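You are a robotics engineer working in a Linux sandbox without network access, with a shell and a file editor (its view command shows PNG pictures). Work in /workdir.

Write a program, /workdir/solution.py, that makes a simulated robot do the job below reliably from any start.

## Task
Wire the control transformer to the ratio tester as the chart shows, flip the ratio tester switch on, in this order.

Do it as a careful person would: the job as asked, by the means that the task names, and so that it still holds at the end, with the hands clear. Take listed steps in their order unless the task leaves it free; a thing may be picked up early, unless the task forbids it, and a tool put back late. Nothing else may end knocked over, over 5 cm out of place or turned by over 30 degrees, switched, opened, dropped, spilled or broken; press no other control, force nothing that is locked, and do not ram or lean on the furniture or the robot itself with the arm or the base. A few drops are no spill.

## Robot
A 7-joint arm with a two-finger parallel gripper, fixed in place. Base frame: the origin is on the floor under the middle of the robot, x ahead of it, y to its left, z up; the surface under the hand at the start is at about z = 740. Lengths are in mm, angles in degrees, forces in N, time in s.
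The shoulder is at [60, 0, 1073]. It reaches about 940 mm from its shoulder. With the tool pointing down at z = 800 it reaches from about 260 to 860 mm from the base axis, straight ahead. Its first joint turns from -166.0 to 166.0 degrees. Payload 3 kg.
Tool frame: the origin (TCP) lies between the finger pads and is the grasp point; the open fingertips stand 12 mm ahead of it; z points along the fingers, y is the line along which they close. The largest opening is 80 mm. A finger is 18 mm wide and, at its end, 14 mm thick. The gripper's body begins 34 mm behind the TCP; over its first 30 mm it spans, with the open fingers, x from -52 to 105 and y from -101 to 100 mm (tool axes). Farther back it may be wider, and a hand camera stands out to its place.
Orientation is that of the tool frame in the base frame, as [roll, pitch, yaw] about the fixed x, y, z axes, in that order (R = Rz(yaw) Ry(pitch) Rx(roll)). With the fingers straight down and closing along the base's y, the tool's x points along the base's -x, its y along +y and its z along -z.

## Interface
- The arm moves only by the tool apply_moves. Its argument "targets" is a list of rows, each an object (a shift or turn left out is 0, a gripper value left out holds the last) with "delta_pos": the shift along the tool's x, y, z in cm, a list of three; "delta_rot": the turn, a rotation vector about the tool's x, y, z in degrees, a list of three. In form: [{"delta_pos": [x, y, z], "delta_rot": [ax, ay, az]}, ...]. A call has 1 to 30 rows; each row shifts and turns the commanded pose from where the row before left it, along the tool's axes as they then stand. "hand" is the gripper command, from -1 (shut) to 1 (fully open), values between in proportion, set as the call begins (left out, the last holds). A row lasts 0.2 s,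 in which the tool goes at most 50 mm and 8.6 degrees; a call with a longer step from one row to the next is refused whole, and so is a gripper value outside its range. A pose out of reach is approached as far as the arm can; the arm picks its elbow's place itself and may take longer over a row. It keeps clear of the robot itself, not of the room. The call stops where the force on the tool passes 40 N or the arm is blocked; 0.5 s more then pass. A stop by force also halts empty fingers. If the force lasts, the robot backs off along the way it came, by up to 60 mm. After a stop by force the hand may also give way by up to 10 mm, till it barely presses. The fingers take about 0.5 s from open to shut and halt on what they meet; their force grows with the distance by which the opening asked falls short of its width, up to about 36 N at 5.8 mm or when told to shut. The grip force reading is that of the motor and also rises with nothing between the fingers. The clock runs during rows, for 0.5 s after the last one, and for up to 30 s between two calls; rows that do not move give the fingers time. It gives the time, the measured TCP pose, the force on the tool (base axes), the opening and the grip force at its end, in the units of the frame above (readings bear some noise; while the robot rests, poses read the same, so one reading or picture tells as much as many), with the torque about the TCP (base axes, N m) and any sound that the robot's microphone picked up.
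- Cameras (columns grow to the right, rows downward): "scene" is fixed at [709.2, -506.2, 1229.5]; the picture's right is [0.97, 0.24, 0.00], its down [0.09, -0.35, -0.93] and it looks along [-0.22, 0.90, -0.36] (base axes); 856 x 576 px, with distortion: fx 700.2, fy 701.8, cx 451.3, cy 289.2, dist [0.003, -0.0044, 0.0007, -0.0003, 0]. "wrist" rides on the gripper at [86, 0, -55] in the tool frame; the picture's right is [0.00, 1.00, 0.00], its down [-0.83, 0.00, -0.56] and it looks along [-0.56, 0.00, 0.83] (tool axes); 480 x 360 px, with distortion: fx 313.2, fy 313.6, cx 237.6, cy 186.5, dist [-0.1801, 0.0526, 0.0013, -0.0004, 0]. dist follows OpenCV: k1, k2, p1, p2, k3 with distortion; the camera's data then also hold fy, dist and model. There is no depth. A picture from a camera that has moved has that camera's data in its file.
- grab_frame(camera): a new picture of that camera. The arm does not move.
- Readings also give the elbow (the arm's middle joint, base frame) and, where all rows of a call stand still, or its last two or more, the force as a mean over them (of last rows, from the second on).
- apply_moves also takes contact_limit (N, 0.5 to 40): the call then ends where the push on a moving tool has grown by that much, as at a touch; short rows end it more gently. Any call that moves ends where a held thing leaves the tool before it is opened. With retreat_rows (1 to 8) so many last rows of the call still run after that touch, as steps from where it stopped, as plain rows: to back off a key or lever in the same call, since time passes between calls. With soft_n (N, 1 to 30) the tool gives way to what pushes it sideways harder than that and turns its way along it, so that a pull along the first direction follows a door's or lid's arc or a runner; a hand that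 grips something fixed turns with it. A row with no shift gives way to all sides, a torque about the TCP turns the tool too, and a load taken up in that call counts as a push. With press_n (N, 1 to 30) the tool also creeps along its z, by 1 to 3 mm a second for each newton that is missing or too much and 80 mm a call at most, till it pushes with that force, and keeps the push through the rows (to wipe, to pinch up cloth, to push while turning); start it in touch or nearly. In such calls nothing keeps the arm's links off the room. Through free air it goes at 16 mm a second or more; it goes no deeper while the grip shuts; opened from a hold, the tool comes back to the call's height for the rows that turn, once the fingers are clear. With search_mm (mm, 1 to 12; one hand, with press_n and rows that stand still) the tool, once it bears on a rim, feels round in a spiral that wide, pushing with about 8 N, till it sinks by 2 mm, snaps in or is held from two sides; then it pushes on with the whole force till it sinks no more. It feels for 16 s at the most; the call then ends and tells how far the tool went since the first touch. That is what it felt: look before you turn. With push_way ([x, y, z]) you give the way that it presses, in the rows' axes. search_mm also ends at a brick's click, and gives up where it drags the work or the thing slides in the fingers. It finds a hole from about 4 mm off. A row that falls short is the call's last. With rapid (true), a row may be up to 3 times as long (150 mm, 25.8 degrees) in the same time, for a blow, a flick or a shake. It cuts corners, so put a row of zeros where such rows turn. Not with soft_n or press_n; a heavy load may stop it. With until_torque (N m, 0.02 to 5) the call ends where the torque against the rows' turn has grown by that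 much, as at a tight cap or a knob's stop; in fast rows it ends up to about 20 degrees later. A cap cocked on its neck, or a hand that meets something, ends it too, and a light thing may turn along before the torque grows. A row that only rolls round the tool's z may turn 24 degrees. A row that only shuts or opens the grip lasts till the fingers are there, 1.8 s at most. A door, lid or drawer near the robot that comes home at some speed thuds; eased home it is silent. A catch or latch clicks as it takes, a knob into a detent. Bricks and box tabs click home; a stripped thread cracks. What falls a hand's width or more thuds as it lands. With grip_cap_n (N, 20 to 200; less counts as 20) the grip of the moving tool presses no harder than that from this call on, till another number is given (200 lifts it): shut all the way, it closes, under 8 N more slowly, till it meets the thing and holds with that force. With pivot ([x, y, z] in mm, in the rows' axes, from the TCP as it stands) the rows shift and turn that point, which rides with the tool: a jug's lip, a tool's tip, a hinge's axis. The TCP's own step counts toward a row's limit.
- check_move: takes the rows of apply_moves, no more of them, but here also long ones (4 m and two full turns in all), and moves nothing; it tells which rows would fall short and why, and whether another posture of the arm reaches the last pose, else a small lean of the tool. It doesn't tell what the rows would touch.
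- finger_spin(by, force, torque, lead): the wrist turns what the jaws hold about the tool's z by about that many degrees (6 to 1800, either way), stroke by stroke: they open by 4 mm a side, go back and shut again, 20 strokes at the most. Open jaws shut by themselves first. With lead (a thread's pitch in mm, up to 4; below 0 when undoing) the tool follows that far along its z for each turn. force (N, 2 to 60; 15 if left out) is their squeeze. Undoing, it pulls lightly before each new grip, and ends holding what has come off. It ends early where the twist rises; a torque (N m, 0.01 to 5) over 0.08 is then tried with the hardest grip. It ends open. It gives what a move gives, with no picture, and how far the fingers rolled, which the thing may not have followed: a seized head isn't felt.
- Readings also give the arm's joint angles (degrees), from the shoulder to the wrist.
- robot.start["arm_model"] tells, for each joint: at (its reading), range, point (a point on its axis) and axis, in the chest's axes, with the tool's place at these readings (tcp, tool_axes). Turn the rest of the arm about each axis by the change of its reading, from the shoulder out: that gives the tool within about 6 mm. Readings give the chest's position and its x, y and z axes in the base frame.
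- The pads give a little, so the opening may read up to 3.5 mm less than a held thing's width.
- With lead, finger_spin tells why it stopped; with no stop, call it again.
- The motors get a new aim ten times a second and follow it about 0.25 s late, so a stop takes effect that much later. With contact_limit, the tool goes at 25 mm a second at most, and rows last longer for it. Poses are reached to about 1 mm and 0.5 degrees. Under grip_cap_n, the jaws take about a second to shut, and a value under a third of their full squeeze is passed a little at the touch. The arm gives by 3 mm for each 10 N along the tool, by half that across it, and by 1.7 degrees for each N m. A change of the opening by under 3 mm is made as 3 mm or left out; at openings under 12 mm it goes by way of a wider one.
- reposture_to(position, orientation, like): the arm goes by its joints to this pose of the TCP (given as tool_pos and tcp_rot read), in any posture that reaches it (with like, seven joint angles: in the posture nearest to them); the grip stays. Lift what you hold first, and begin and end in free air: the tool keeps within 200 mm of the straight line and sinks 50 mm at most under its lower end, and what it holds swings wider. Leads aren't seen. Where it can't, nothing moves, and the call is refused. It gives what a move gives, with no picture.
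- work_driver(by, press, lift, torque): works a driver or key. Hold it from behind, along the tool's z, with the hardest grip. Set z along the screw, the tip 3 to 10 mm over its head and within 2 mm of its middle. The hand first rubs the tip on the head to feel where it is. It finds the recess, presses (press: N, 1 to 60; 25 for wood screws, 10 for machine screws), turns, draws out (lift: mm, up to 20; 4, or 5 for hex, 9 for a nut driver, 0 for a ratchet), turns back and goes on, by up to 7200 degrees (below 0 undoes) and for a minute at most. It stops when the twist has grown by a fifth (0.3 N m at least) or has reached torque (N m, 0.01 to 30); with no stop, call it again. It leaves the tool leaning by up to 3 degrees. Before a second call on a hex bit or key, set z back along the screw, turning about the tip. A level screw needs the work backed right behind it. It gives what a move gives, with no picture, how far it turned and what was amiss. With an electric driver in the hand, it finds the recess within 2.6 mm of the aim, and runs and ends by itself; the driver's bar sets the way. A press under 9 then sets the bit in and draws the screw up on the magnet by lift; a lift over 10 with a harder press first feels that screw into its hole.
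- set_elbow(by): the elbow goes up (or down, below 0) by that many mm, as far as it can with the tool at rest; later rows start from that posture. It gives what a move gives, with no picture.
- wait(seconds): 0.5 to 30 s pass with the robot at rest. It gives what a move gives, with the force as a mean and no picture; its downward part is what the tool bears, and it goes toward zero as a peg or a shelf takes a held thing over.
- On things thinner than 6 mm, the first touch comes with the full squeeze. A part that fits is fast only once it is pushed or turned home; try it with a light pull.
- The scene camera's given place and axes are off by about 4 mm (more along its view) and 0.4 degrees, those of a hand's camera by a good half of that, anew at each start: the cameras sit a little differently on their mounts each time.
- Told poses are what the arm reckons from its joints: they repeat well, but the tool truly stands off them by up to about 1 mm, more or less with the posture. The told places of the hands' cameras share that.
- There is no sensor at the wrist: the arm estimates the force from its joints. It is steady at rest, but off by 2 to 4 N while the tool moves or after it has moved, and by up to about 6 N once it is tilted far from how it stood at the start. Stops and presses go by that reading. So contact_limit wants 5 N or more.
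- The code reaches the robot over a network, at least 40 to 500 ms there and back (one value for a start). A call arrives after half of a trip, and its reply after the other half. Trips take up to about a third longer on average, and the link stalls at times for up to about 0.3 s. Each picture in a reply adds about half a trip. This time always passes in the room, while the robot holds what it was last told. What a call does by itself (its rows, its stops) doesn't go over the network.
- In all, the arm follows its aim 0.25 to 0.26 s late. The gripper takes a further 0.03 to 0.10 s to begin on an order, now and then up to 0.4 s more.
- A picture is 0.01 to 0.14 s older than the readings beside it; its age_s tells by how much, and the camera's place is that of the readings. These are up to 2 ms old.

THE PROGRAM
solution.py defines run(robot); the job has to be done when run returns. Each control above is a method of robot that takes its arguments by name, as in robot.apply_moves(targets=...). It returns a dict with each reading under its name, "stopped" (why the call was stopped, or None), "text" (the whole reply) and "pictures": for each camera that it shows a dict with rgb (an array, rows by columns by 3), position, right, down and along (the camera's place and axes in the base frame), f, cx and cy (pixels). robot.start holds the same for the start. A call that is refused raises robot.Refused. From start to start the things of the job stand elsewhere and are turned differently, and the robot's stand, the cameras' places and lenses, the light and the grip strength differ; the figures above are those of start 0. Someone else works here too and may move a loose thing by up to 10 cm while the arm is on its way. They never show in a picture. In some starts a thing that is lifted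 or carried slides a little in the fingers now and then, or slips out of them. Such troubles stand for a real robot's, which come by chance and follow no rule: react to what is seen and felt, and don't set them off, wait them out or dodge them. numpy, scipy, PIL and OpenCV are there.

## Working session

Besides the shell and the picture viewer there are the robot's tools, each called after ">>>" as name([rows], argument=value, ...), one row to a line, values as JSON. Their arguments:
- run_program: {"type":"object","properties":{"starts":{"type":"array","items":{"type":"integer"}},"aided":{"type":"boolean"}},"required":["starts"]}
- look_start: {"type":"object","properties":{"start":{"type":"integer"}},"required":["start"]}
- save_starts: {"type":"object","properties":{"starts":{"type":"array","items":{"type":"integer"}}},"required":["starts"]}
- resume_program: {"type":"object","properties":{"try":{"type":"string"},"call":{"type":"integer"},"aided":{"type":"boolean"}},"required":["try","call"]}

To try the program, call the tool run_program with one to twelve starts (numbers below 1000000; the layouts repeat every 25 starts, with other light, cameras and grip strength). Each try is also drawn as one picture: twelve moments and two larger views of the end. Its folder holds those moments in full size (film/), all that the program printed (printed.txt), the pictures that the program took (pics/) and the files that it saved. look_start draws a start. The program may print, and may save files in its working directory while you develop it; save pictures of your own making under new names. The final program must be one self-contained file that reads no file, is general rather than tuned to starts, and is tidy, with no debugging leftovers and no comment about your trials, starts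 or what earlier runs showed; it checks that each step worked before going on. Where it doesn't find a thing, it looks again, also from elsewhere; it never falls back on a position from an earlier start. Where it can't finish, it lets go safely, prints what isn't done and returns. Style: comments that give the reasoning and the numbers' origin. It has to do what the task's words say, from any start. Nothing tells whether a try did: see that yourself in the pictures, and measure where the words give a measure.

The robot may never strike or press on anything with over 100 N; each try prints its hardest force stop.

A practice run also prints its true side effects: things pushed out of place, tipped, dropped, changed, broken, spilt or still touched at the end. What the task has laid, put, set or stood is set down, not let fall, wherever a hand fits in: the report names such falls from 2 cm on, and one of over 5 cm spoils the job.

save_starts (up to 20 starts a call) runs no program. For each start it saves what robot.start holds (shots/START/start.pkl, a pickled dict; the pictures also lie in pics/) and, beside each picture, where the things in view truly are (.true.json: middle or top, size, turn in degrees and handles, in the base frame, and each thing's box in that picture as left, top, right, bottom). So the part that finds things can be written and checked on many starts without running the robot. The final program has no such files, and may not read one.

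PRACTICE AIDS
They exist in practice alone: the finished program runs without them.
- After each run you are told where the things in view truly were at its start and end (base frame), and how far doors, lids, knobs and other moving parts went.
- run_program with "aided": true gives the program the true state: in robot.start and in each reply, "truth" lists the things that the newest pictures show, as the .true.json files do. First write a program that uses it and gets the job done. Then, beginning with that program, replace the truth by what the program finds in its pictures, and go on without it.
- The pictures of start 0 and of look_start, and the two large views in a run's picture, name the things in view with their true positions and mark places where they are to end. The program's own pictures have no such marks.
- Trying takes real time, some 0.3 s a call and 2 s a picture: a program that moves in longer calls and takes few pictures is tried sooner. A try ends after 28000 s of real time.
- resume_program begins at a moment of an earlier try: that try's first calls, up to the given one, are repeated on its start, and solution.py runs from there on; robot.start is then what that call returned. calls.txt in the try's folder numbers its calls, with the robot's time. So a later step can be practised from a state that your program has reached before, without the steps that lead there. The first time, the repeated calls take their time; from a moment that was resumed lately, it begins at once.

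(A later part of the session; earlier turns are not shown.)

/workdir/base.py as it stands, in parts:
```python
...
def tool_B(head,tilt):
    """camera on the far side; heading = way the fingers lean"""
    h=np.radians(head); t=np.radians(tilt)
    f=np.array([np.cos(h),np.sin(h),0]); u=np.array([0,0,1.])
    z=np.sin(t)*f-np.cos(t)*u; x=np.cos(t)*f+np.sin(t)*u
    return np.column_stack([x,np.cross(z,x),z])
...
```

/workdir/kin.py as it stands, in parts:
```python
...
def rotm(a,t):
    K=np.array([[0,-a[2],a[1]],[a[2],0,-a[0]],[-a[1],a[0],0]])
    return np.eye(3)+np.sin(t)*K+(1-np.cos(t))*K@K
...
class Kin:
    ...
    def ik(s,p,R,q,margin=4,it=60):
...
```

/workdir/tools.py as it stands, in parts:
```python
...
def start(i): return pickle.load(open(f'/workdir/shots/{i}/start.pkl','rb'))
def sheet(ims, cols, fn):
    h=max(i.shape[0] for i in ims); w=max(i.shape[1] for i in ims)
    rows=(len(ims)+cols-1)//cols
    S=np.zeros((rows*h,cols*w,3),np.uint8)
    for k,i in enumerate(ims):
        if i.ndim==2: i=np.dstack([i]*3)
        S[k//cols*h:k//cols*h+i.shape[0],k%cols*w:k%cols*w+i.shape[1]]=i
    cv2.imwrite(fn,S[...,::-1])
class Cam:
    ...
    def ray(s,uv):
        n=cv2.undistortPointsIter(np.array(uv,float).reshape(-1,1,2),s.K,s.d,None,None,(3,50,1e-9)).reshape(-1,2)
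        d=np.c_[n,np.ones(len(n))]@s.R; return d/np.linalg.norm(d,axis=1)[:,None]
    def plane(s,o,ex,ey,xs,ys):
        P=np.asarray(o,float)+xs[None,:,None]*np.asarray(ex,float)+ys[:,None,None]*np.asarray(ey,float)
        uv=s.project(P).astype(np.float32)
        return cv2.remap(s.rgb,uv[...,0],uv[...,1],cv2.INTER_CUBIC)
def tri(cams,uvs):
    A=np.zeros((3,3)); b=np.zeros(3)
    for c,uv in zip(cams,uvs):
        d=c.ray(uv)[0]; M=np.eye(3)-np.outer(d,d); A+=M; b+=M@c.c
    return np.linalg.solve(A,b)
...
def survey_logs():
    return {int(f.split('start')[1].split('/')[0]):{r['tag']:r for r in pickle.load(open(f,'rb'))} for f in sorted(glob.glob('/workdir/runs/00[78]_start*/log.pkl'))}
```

View /workdir/v/a.png

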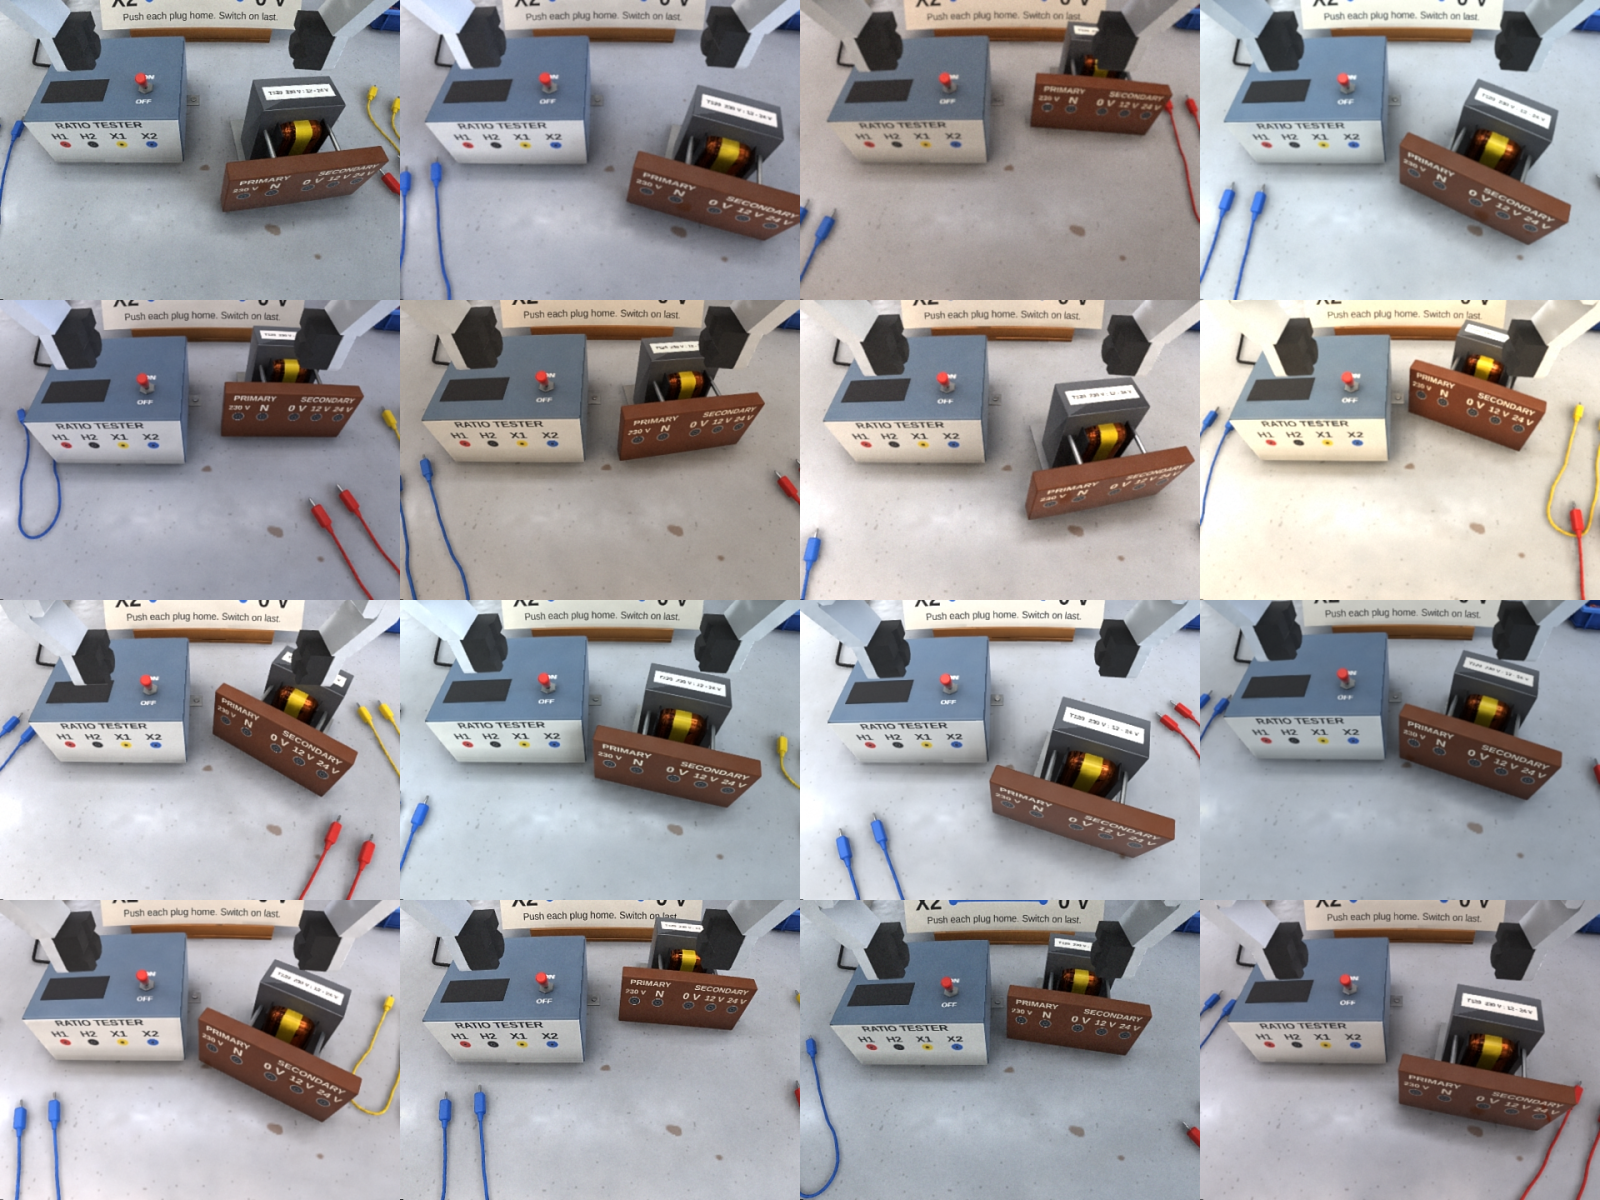

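```bash
cd /workdir; cat > t4.py <<'E'
from tools import *
D=survey_logs()
def grid(a,xs,ys,step=50):
    a=a.copy()
    for i,x in enumerate(xs):
        if abs(x/step-round(x/step))<1e-6: a[:,i]=a[:,i]//2+(100 if x==0 else 40)
    for i,x in enumerate(ys):
        if abs(x/step-round(x/step))<1e-6: a[i]=a[i]//2+(100 if x==0 else 40)
    return a
# start 28 : tester origin (590,225), transformer face
c=Cam(D[28]['both']['pictures']['wrist']); o=np.array([590,225,0.])
xs=np.arange(-150,150,.5); ys=np.arange(220,-30,-.5)
a=grid(c.plane(o+[0,0,840],[0,-1,0],[1,0,0],xs,ys),xs,ys)
c=Cam(D[41]['both']['pictures']['wrist']); h=np.radians(24); f=np.array([np.cos(h),np.sin(h),0]); r=np.array([f[1],-f[0],0]); t=np.array([458,393,0])-75*f
b=grid(c.plane(t+[0,0,864],r,f,xs,ys),xs,ys); b2=grid(c.plane(t+[0,0,836],r,f,xs,ys),xs,ys)
sheet([a,b,b2],3,'v/a.png')
def tf(i):
    c=Cam(start(i)['pictures']['scene']); sw=[t for t in json.load(open(f'shots/{i}/pics/000_scene.true.json'))['things'] if 'switch' in t['name']][0]
    h=np.arctan2(sw['axis'][1],sw['axis'][0])-np.pi/2; f=np.array([np.cos(h),np.sin(h),0]); l=np.array([-f[1],f[0],0]); o=np.array(sw['pivot'])-50*f+55*l; o[2]=740
    M=np.array([f,l,[0,0,1]]); c.c=M@(c.c-o); c.R=c.R@M.T; return c
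C=[tf(0),tf(3),tf(1)]
for n,uv in dict(tl=[(625,124),(131,145),(113,180)],tr=[(835,160),(356,116),(258,53)],bl=[(558,263),(207,343),(236,301)],br=[(738,343),(417,273),(341,167)]).items(): print(n,tri(C,uv).round())
for n,i,uv in (('near right corner',1,(628,120)),('near edge',1,(487,570)),('far left',0,(523,209)),('near left',0,(192,258)),('post',1,(70,375))):
    c=tf(i); d=c.ray(uv)[0]; print(n,(c.c-d*c.c[2]/d[2]).round())
im=[cv2.resize(start(i)['pictures']['scene']['rgb'][y:y+150,x:x+150],None,fx=3,fy=3,interpolation=cv2.INTER_CUBIC) for i,x,y in ((14,290,50),(10,340,70),(4,370,50),(5,420,120))]
sheet(im,4,'v/b.png')
A=cv2.imread('v/a.png');B=cv2.imread('v/b.png'); cv2.imwrite('v/a.png',np.vstack([A,B]))
E
python3 t4.py
```

```text
tl [460.  75. 289.]
tr [ 460. -351.  287.]
bl [312.  76.  29.]
br [ 309. -348.   29.]
near right corner [-290. -812.    0.]
near edge [-299.  349.    0.]
far left [579. 542.   0.]
near left [-279.  584.    0.]
post [512. 317.   0.]
```

View /workdir/v/a.png

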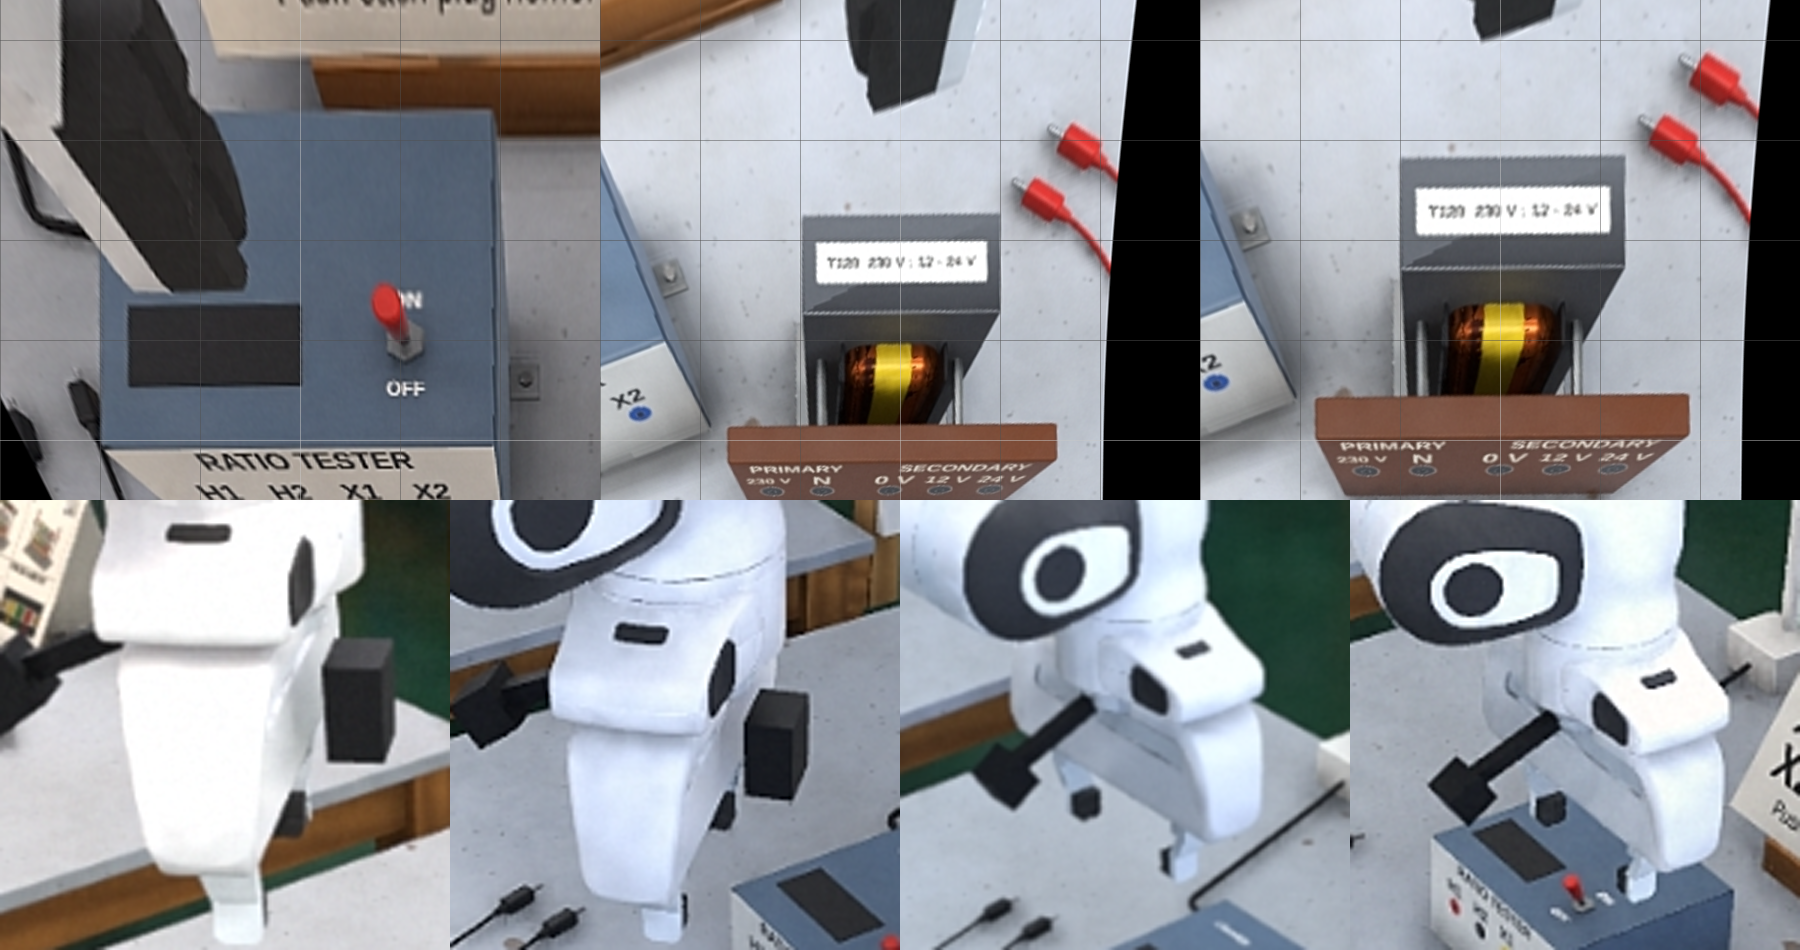

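```bash
cd /workdir; cat >> tools.py <<'E'
def layouts():
    D=survey_logs(); out={}
    D[23]={'a':{'truth':json.load(open('/workdir/shots/23/pics/000_scene.true.json'))['things']}}
    for k in D:
        T={}
        for r in D[k].values():
            for t in r['truth']: T[(t['name'],tuple(t['centre']))]=t
        T=list(T.values())
        sw=[t for t in T if 'switch' in t['name']][0]; tr=[t for t in T if 'transf' in t['name']][0]
        h=np.arctan2(sw['axis'][1],sw['axis'][0])-np.pi/2; f=np.array([np.cos(h),np.sin(h),0]); l=np.array([-f[1],f[0],0])
        o=np.array(sw['pivot'])-50*f+55*l; g=np.radians(tr['yaw']+90); ff=np.array([np.cos(g),np.sin(g),0]); c=np.array(tr['centre'])-75*ff
        P=[]
        for t in T:
            if 'plug' in t['name'] and not any(np.hypot(p[1]-t['centre'][0],p[2]-t['centre'][1])<5 for p in P): P.append((t['name'].split()[0],t['centre'][0],t['centre'][1],t['yaw']+90))
        out[k%25]=dict(tester=(o[0],o[1],np.degrees(h)),trafo=(c[0],c[1],np.degrees(g)),plugs=P)
    return dict(sorted(out.items()))
E
cat > t5.py <<'E'
from tools import *; from base import *; from kin import *
def boxpts(x0,x1,y0,y1,z0,z1,s=6):
    ax=[np.linspace(a,b,int(np.ceil((b-a)/s))+1) for a,b in ((x0,x1),(y0,y1),(z0,z1))]
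    G=np.stack(np.meshgrid(*ax,indexing='ij'),-1); m=np.ones(G.shape[:3],bool); m[1:-1,1:-1,1:-1]=False; return G[m]
def hand(w):
    P=[boxpts(-20.5,20.5,-101,101,-58,-34),boxpts(-28,28,-101,101,-105,-58,12),boxpts(-52,-29,-15,15,-83,-46)]
    P.append(boxpts(-13,13,-13.5,13.5,-13,13)@rotm([0,1,0],np.radians(-34)).T+[94,0,-67])
    P.append(np.linspace([32,0,-89],[85,0,-66],10))
    for s in (1,-1):
        P.append(boxpts(-9,9,w/2,w/2+14,-6,12)*[1,s,1]); P.append(boxpts(-10,10,w/2+6,w/2+20,-15,-14)*[1,s,1]);P.append(boxpts(-10.5,10.5,w/2+12,w/2+26,-34,-23)*[1,s,1])
    return np.vstack(P)
def dist(P,pose,b):
    Q=(P-[pose[0],pose[1],740])@rotm([0,0,1],np.radians(pose[2]))
    d=np.stack([np.maximum(b[0]-Q[:,0],Q[:,0]-b[1]),np.maximum(b[2]-Q[:,1],Q[:,1]-b[3]),Q[:,2]-b[4]],1)
    return (np.linalg.norm(np.maximum(d,0),axis=1)+np.minimum(d.max(1),0)).min()
TB=[(0,170,-99,99,100),(32,68,-61,-49,131)]; FB=[(0,20,-95,95,96),(20,140,-45,45,100),(63,113,-50,50,124)]
H=hand(20); L=layouts()
for k,l in L.items():
    s=f'{k:2d} '
    for name,pose,y in (('X2',l['tester'],-60),('X1',l['tester'],-20),('230',l['trafo'],75),('N',l['trafo'],41)):
        s+=f'| {name} '
        for th in (20,25,30):
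            best=None
            up=12*np.cos(np.radians(th))+9*np.sin(np.radians(th))+.7-6.5
            F=rotm([0,0,1],np.radians(pose[2]))
            for roll in sorted(range(-45,46,5),key=abs):
                Rr=F@rotm([1,0,0],np.radians(roll)); c=99
                for back in (0,10,20):
                    P=np.array([pose[0],pose[1],790])+F@[-back,y,0]+(H@tool_B(0,th).T+[-20,0,up])@Rr.T
                    c=min(c,P[:,2].min()-740,*[dist(P,l['tester'],b) for b in TB],*[dist(P,l['trafo'],b) for b in FB])
                if best is None or min(c,5)>min(best[0],5)+.2: best=(c,roll)
            s+=f'{best[0]:3.0f}@{best[1]:<3d} '
    print(s)
K=Kin(start(0)); H=hand(30); rng=np.random.default_rng(0)
for k,l in L.items():
    s=f'{k:2d} '
    for c,x,y,h in sorted(l['plugs']):
        R=tool_B(h,25); p=np.array([x,y,755.4])-7*np.array([np.cos(np.radians(h)),np.sin(np.radians(h)),0]); P=p+H@R.T
        cl=min(*[dist(P,l['tester'],b) for b in TB],*[dist(P,l['trafo'],b) for b in FB])
        rad=np.degrees(np.arctan2(y,x-60)); ok=False
        for j3 in (0,30,60):
            q=K.ik(p,R,[rad-j3,35,j3,110,-j3,20,np.clip(rad-h-180,-200,0)])
            if q is not None: ok=True;break
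        s+=f'{c[:3]} {min(cl,99):3.0f} {h-rad:4.0f}{" " if ok else "X"}|'
    print(s)
E
python3 t5.py
```

```text
 0 | X2   7@-15   7@-15   6@-15 | X1   7@0     7@0     6@0   | 230   7@0     7@0     6@0   | N   7@0     7@0     6@0   
 1 | X2   7@-15   7@-15   6@-15 | X1   7@0     7@0     6@0   | 230   7@0     7@0     6@0   | N   7@0     7@0     6@0   
 2 | X2   6@-5    6@0     6@0   | X1   7@0     7@0     6@0   | 230   7@0     7@0     6@0   | N   7@0     7@0     6@0   
 3 | X2   7@0     7@0     6@0   | X1   7@0     7@0     6@0   | 230   7@5     7@0     6@0   | N   7@0     7@0     6@0   
 4 | X2   7@-15   7@-15   6@-15 | X1   7@0     7@0     6@0   | 230   7@0     7@0     6@0   | N   7@0     7@0     6@0   
 5 | X2   7@0     7@0     6@0   | X1   7@0     7@0     6@0   | 230   6@15    7@20    6@20  | N   7@0     7@0     6@0   
 6 | X2   6@-5    7@-5    6@-5  | X1   7@0     7@0     6@0   | 230   7@10    7@10    6@10  | N   7@5     7@5     6@0   
 7 | X2   7@-15   7@-15   6@-15 | X1   7@-10   7@-10   6@-10 | 230   7@5     6@0     6@0   | N   7@0     7@0     6@0   
 8 | X2   7@0     7@0     6@0   | X1   7@0     7@0     6@0   | 230   5@15    7@20    6@20  | N   6@0     6@0     6@0   
 9 | X2   7@0     7@0     6@0   | X1   7@0     7@0     6@0   | 230   7@0     7@0     6@0   | N   7@0     7@0     6@0   
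10 | X2   7@-15   7@-15   6@-15 | X1   7@0     7@0     6@0   | 230   7@0     7@0     6@0   | N   7@0     7@0     6@0   
11 | X2   7@0     7@0     6@0   | X1   7@0     7@0     6@0   | 230   3@40    4@40    2@40  | N   7@25    7@25    6@30  
12 | X2   6@-5    6@0     6@0   | X1   7@0     7@0     6@0   | 230   7@0     7@0     6@0   | N   7@0     7@0     6@0   
13 | X2   7@0     7@0     6@0   | X1   7@0     7@0     6@0   | 230   7@20    7@20    6@20  | N   7@5     7@5     6@5   
14 | X2   7@0     7@0     6@0   | X1   7@0     7@0     6@0   | 230   5@35    6@40    3@40  | N   6@20    7@25    6@25  
15 | X2   6@-10   7@-10   6@-10 | X1   5@-5    6@-5    6@-5  | 230   7@0     7@0     6@0   | N   7@0     7@0     6@0   
16 | X2   6@-20   7@-25   6@-25 | X1   7@-15   7@-15   6@-15 | 230   7@0     7@0     6@0   | N   7@0     7@0     6@0   
17 | X2   6@-5    7@-5    6@0   | X1   7@0     7@0     6@0   | 230   5@10    7@10    6@10  | N   7@10    7@10    6@5   
18 | X2   6@-5    7@-5    6@-5  | X1   7@0     7@0     6@0   | 230   6@15    7@15    6@15  | N   7@10    7@10    6@10  
19 | X2   6@-10   7@-10   6@-10 | X1   7@0     7@0     6@0   | 230   7@0     7@0     6@0   | N   7@0     7@0     6@0   
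20 | X2   7@0     7@0     6@0   | X1   7@0     7@0     6@0   | 230   7@20    6@20    6@25  | N   6@10    5@10    6@15  
21 | X2   7@0     7@0     6@0   | X1   7@0     7@0     6@0   | 230   7@10    5@5     6@5   | N   6@5     7@5     6@0   
22 | X2   7@0     7@0     6@0   | X1   7@0     7@0     6@0   | 230   5@25    7@30    5@30  | N   7@20    7@20    6@20  
23 | X2   7@0     7@0     6@0   | X1   7@0     7@0     6@0   | 230   7@10    6@5     6@0   | N   5@0     6@0     6@0   
24 | X2   7@-20   7@-20   5@-20 | X1   5@-10   7@-15   6@-15 | 230   7@0     7@0     6@0   | N   7@0     7@0     6@0   
 0 bla  99  -51 |bla  99  -48 |blu  39  -26 |blu -11  -22 |red  18   51 |red  24   54X|yel  83  -13 |yel  98  -10 |
 1 bla  99  -11 |bla  92   -7 |blu   3  -11 |blu -13   -6 |red  42   56 |red  50   59 |yel  49   40 |yel  99   43 |
 2 bla  -1    5 |bla -28    9 |blu   9  -23 |blu -19  -19 |red  -1   33 |red  -2   37 |yel  99   70X|yel  99   72X|
 3 bla  25  -21 |bla -20  -16 |blu   1  -35 |blu  -5  -29 |red  35   27 |red  56   32 |yel  91    4 |yel  59    0 |
 4 bla  99  -31 |bla  70  -28 |blu  11  -25 |blu   1  -20 |red  79   50 |red  99   52 |yel  99   64X|yel  99   65X|
 5 bla  53  -45 |bla  99  -48 |blu  43  -52 |blu  53  -55 |red   8   16 |red -10   12 |yel  99   22 |yel  98   17 |
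 6 bla  99  -62 |bla  99  -61 |blu  37  -71 |blu  65  -69 |red  48   45X|red  96   48X|yel  90   13 |yel  99   16 |
 7 bla  99  -28 |bla  99  -24 |blu   9  -24 |blu   4  -20 |red  58   61X|red  99   64X|yel  99   16 |yel  99   23 |
 8 bla  99  -17 |bla  57  -14 |blu -23   11 |blu -44   15 |red  68   39 |red  49   42 |yel  12   29 |yel  62   32 |
 9 bla  99  -51 |bla  65  -48 |blu  -6    6 |blu -37   10 |red  33   45 |red  67   48 |yel  99   47 |yel  99   49X|
10 bla  99  -27 |bla  67  -24 |blu  97  -36 |blu  70  -32 |red  30   48 |red  60   51 |yel  99   58X|yel  99   60X|
11 bla  99  -73 |bla  99  -72 |blu  24  -41 |blu -25  -38 |red  73    4 |red  99    9 |yel  25  -15 |yel  51  -11 |
12 bla  99  -82 |bla  99  -81 |blu  65  -68X|blu  24  -67 |red  61   26 |red  82   31 |yel  60   52 |yel  99   55X|
13 bla  99  -80 |bla  99  -79 |blu  14   -9 |blu  -5   -4 |red  68   38 |red  42   42 |yel  53    4 |yel  94    8 |
14 bla  99  -52 |bla  99  -50 |blu  24  -47 |blu -12  -45 |red  19  -18 |red  41  -14 |yel -11   30 |yel  30   33X|
15 bla  99  -28 |bla  58  -24 |blu  63  -31 |blu  29  -27 |red  55   37 |red  87   41 |yel  26    5 |yel  52    9 |
16 bla  96  -47 |bla  55  -45 |blu  68   -4 |blu  42    1 |red  37   51 |red  86   53X|yel  99   18 |yel  99   22 |
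17 bla  99  -58 |bla  89  -56 |blu  55  -42 |blu   7  -39 |red  20   25 |red  66   25 |yel  72   33 |yel  99   37 |
18 bla  99  -59X|bla  58  -57 |blu  41  -19 |blu  18  -14 |red  33   19 |red  81   24 |yel  73  -19 |yel  80  -15 |
19 bla  99  -34 |bla  63  -31 |blu  18  -22 |blu   4  -18 |red  11   45X|red  60   47X|yel  99   33 |yel  99   27 |
20 bla  99  -32 |bla  99  -28 |blu  14   -8 |blu   3   -2 |red  90   26 |red  99   30 |yel  74   36 |yel  99   39X|
21 bla  99  -71 |bla  99  -70 |blu  33   -7 |blu -10   -3 |red  72   58X|red  99   60X|yel  65   -1 |yel  99    3 |
22 bla  99  -50 |bla  99  -48 |blu  22   -7 |blu -19   -4 |red  88   53 |red  91   56 |yel  99   53 |yel  99   56 |
23 bla  99  -21 |bla  63  -19 |blu   1  -54 |blu  -5  -45 |red  13    5 |red  46   10 |yel  98   36 |yel  99   39X|
24 bla  99  -32 |bla  84  -28 |blu  46  -40X|blu  -1  -38 |red -12  -13 |red  -6   -9 |yel  99    0 |yel  99    4 |
```

```bash
cd /workdir && ls -la . runs v | head -120 && cat tools.py base.py kin.py
```

```text
.:
total 68
drwxr-xr-x  7 agent agent 4096 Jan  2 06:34 .
drwxr-xr-x 22 root  root  4096 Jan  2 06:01 ..
-rw-r--r--  1 agent agent 1839 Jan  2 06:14 base.py
-rw-r--r--  1 agent agent 1694 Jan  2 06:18 kin.py
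drwxr-xr-x  2 agent agent 4096 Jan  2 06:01 pics
drwxr-xr-x 30 agent agent 4096 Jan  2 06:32 runs
drwxr-xr-x 27 agent agent 4096 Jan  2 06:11 shots
-rw-r--r--  1 agent agent 5317 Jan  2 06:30 solution.py
drwxr-xr-x  3 agent agent 4096 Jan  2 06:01 start0
-rw-r--r--  1 agent agent 1455 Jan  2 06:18 t1.py
-rw-r--r--  1 agent agent  452 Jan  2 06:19 t2.py
-rw-r--r--  1 agent agent  342 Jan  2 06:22 t3.py
-rw-r--r--  1 agent agent 1932 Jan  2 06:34 t4.py
-rw-r--r--  1 agent agent 2678 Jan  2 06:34 t5.py
-rw-r--r--  1 agent agent 3083 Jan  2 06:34 tools.py
drwxr-xr-x  2 agent agent 4096 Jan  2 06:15 v

runs:
total 120
drwxr-xr-x 30 agent agent 4096 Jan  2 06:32 .
drwxr-xr-x  7 agent agent 4096 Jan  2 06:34 ..
drwxr-xr-x  4 agent agent 4096 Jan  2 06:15 003_start3
drwxr-xr-x  4 agent agent 4096 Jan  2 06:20 004_start3
drwxr-xr-x  4 agent agent 4096 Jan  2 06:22 005_start3
drwxr-xr-x  4 agent agent 4096 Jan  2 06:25 006_start3
drwxr-xr-x  4 agent agent 4096 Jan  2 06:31 007_start25
drwxr-xr-x  4 agent agent 4096 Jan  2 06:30 007_start26
drwxr-xr-x  4 agent agent 4096 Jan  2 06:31 007_start27
drwxr-xr-x  4 agent agent 4096 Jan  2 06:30 007_start28
drwxr-xr-x  4 agent agent 4096 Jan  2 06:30 007_start29
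drwxr-xr-x  4 agent agent 4096 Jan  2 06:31 007_start30
drwxr-xr-x  4 agent agent 4096 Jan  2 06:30 007_start31
drwxr-xr-x  4 agent agent 4096 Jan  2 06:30 007_start32
drwxr-xr-x  4 agent agent 4096 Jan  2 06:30 007_start33
drwxr-xr-x  4 agent agent 4096 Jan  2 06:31 007_start34
drwxr-xr-x  4 agent agent 4096 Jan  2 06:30 007_start35
drwxr-xr-x  4 agent agent 4096 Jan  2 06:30 007_start36
drwxr-xr-x  4 agent agent 4096 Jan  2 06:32 008_start37
drwxr-xr-x  4 agent agent 4096 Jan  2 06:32 008_start38
drwxr-xr-x  4 agent agent 4096 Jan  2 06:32 008_start39
drwxr-xr-x  4 agent agent 4096 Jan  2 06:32 008_start40
drwxr-xr-x  4 agent agent 4096 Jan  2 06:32 008_start41
drwxr-xr-x  4 agent agent 4096 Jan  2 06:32 008_start42
drwxr-xr-x  4 agent agent 4096 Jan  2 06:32 008_start43
drwxr-xr-x  4 agent agent 4096 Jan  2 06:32 008_start44
drwxr-xr-x  4 agent agent 4096 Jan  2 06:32 008_start45
drwxr-xr-x  4 agent agent 4096 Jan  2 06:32 008_start46
drwxr-xr-x  4 agent agent 4096 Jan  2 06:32 008_start47
drwxr-xr-x  4 agent agent 4096 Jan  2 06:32 008_start49

v:
total 23348
drwxr-xr-x 2 agent agent    4096 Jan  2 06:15 .
drwxr-xr-x 7 agent agent    4096 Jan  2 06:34 ..
-rw-r--r-- 1 agent agent 1922921 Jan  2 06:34 a.png
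-rw-r--r-- 1 agent agent  934254 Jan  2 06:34 b.png
-rw-r--r-- 1 agent agent 3056442 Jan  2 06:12 sc0.png
-rw-r--r-- 1 agent agent 2784011 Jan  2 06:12 sc12.png
-rw-r--r-- 1 agent agent 2630384 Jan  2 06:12 sc16.png
-rw-r--r-- 1 agent agent 3011895 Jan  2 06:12 sc17.png
-rw-r--r-- 1 agent agent 2569285 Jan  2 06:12 sc20.png
-rw-r--r-- 1 agent agent  633354 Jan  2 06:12 sc24.png
-rw-r--r-- 1 agent agent 2818987 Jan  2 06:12 sc4.png
-rw-r--r-- 1 agent agent 3512411 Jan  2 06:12 sc8.png
import pickle, json, numpy as np, cv2
def start(i): return pickle.load(open(f'/workdir/shots/{i}/start.pkl','rb'))
def sheet(ims, cols, fn):
    h=max(i.shape[0] for i in ims); w=max(i.shape[1] for i in ims)
    rows=(len(ims)+cols-1)//cols
    S=np.zeros((rows*h,cols*w,3),np.uint8)
    for k,i in enumerate(ims):
        if i.ndim==2: i=np.dstack([i]*3)
        S[k//cols*h:k//cols*h+i.shape[0],k%cols*w:k%cols*w+i.shape[1]]=i
    cv2.imwrite(fn,S[...,::-1])
class Cam:
    def __init__(s,p):
        s.rgb=p['rgb']; s.c=np.array(p['position'],float)
        R=np.array([p['right'],p['down'],p['along']],float); U,_,V=np.linalg.svd(R); s.R=U@V
        s.K=np.array([[p['f'],0,p['cx']],[0,p.get('fy',p['f']),p['cy']],[0,0,1.]]); s.d=np.array(p.get('dist',np.zeros(5)),float)
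    def project(s,P):
        P=np.asarray(P,float); Q=(P-s.c)@s.R.T
        x=Q[...,0]/Q[...,2]; y=Q[...,1]/Q[...,2]; k1,k2,p1,p2,k3=s.d; r=x*x+y*y; g=1+r*(k1+r*(k2+r*k3))
        return np.stack([s.K[0,0]*(x*g+2*p1*x*y+p2*(r+2*x*x))+s.K[0,2],s.K[1,1]*(y*g+p1*(r+2*y*y)+2*p2*x*y)+s.K[1,2]],-1)
    def ray(s,uv):
        n=cv2.undistortPointsIter(np.array(uv,float).reshape(-1,1,2),s.K,s.d,None,None,(3,50,1e-9)).reshape(-1,2)
        d=np.c_[n,np.ones(len(n))]@s.R; return d/np.linalg.norm(d,axis=1)[:,None]
    def plane(s,o,ex,ey,xs,ys):
        P=np.asarray(o,float)+xs[None,:,None]*np.asarray(ex,float)+ys[:,None,None]*np.asarray(ey,float)
        uv=s.project(P).astype(np.float32)
        return cv2.remap(s.rgb,uv[...,0],uv[...,1],cv2.INTER_CUBIC)
def tri(cams,uvs):
    A=np.zeros((3,3)); b=np.zeros(3)
    for c,uv in zip(cams,uvs):
        d=c.ray(uv)[0]; M=np.eye(3)-np.outer(d,d); A+=M; b+=M@c.c
    return np.linalg.solve(A,b)
def save(fn,im,k=1):
    if k!=1: im=cv2.resize(im,None,fx=k,fy=k,interpolation=cv2.INTER_CUBIC)
    cv2.imwrite(fn,im[...,::-1] if im.ndim==3 else im)
import glob
def survey_logs():
    return {int(f.split('start')[1].split('/')[0]):{r['tag']:r for r in pickle.load(open(f,'rb'))} for f in sorted(glob.glob('/workdir/runs/00[78]_start*/log.pkl'))}
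def layouts():
    D=survey_logs(); out={}
    D[23]={'a':{'truth':json.load(open('/workdir/shots/23/pics/000_scene.true.json'))['things']}}
    for k in D:
        T={}
        for r in D[k].values():
            for t in r['truth']: T[(t['name'],tuple(t['centre']))]=t
        T=list(T.values())
        sw=[t for t in T if 'switch' in t['name']][0]; tr=[t for t in T if 'transf' in t['name']][0]
        h=np.arctan2(sw['axis'][1],sw['axis'][0])-np.pi/2; f=np.array([np.cos(h),np.sin(h),0]); l=np.array([-f[1],f[0],0])
        o=np.array(sw['pivot'])-50*f+55*l; g=np.radians(tr['yaw']+90); ff=np.array([np.cos(g),np.sin(g),0]); c=np.array(tr['centre'])-75*ff
        P=[]
        for t in T:
            if 'plug' in t['name'] and not any(np.hypot(p[1]-t['centre'][0],p[2]-t['centre'][1])<5 for p in P): P.append((t['name'].split()[0],t['centre'][0],t['centre'][1],t['yaw']+90))
        out[k%25]=dict(tester=(o[0],o[1],np.degrees(h)),trafo=(c[0],c[1],np.degrees(g)),plugs=P)
    return dict(sorted(out.items()))
import numpy as np, cv2, pickle
from scipy.spatial.transform import Rotation as Rot
def pose_of(r):
    return np.array(r['tool_pos'],float), Rot.from_euler('xyz',r['tcp_rot'],degrees=True).as_matrix()
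def tool_B(head,tilt):
    """camera on the far side; heading = way the fingers lean"""
    h=np.radians(head); t=np.radians(tilt)
    f=np.array([np.cos(h),np.sin(h),0]); u=np.array([0,0,1.])
    z=np.sin(t)*f-np.cos(t)*u; x=np.cos(t)*f+np.sin(t)*u
    return np.column_stack([x,np.cross(z,x),z])
class Arm:
    def __init__(s,robot):
        s.r=robot; s.last=robot.start; s.n=0; s.log=[]
    def go(s,p,R,step=45,rot=8,**kw):
        p0,R0=pose_of(s.last)
        rv=Rot.from_matrix(R0.T@R).as_rotvec()
        n=int(max(1,np.ceil(np.linalg.norm(p-p0)/step),np.ceil(np.degrees(np.linalg.norm(rv))/rot)))
        rows=[]; Rk=R0
        for k in range(n):
            rows.append(dict(delta_pos=list(Rk.T@(p-p0)/n/10),delta_rot=list(np.degrees(rv)/n)))
            Rk=Rk@Rot.from_rotvec(rv/n).as_matrix()
        for k in range(0,n,30):
            s.last=s.r.apply_moves(targets=rows[k:k+30],**kw)
        print('go',np.round(p,1),'->',s.last['tool_pos'],s.last['tcp_rot'],s.last['joint angles'],s.last['stopped'],s.last['ft_force'],s.last['time'],list(s.last.get('pictures',{})))
        return s.last
    def rep(s,p,R,like=None):
        kw={} if like is None else dict(like=[float(a) for a in like])
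        s.last=s.r.reposture_to(position=[float(a) for a in p],orientation=[float(a) for a in Rot.from_matrix(R).as_euler('xyz',degrees=True)],**kw)
        print('rep',np.round(p,1),'->',s.last['tool_pos'],s.last['tcp_rot'],s.last['joint angles'],s.last['stopped'],s.last['time'])
    def pic(s,cam='wrist'):
        r=s.r.grab_frame(camera=cam); s.log.append(r); return r
    def save(s): pickle.dump(s.log,open('log.pkl','wb'))
import numpy as np
from scipy.spatial.transform import Rotation as Rot
def rotm(a,t):
    K=np.array([[0,-a[2],a[1]],[a[2],0,-a[0]],[-a[1],a[0],0]])
    return np.eye(3)+np.sin(t)*K+(1-np.cos(t))*K@K
def rotvec(R):
    v=np.array([R[2,1]-R[1,2],R[0,2]-R[2,0],R[1,0]-R[0,1]])/2
    s=np.linalg.norm(v); c=(np.trace(R)-1)/2
    return v*np.arctan2(s,c)/s if s>1e-9 else v
class Kin:
    def __init__(s,st):
        m=st['arm_model']; C=np.array(st['chest axes']).T; c=np.array(st['chest position'])
        s.q0=np.array(m['at']); s.lo,s.hi=np.array(m['range']).T
        s.pt=np.array(m['point'])@C.T+c; ax=np.array(m['axis'])@C.T; s.ax=ax/np.linalg.norm(ax,axis=1)[:,None]
        s.p=C@m['tcp']+c; s.R=C@np.array(m['tool_axes']).T
    def fk(s,q):
        R=np.eye(3); t=np.zeros(3); A=np.empty((7,3)); P=np.empty((7,3))
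        for i in range(7):
            A[i]=R@s.ax[i]; P[i]=R@s.pt[i]+t
            R=R@rotm(s.ax[i],np.radians(q[i]-s.q0[i])); t=P[i]-R@s.pt[i]
        return R@s.p+t,R@s.R,A,P
    def ik(s,p,R,q,margin=4,it=60):
        q=np.array(q,float); lo=s.lo+margin; hi=s.hi-margin; q=np.clip(q,lo,hi)
        for k in range(it):
            pp,RR,A,P=s.fk(q)
            e=np.r_[p-pp,300*rotvec(R@RR.T)]
            n=np.linalg.norm(e)
            if n<0.3: return q
            if n>100: e*=100/n
            J=np.vstack([np.cross(A,pp-P).T,300*A.T])
            free=np.ones(7,bool)
            for _ in range(3):
                Jf=J*free; dq=np.degrees(Jf.T@np.linalg.solve(Jf@Jf.T+100*np.eye(6),e))
                bad=((q<=lo)&(dq<0))|((q>=hi)&(dq>0))
                if not bad.any(): break
                free&=~bad
            q=np.clip(q+dq,lo,hi)
        return None
```

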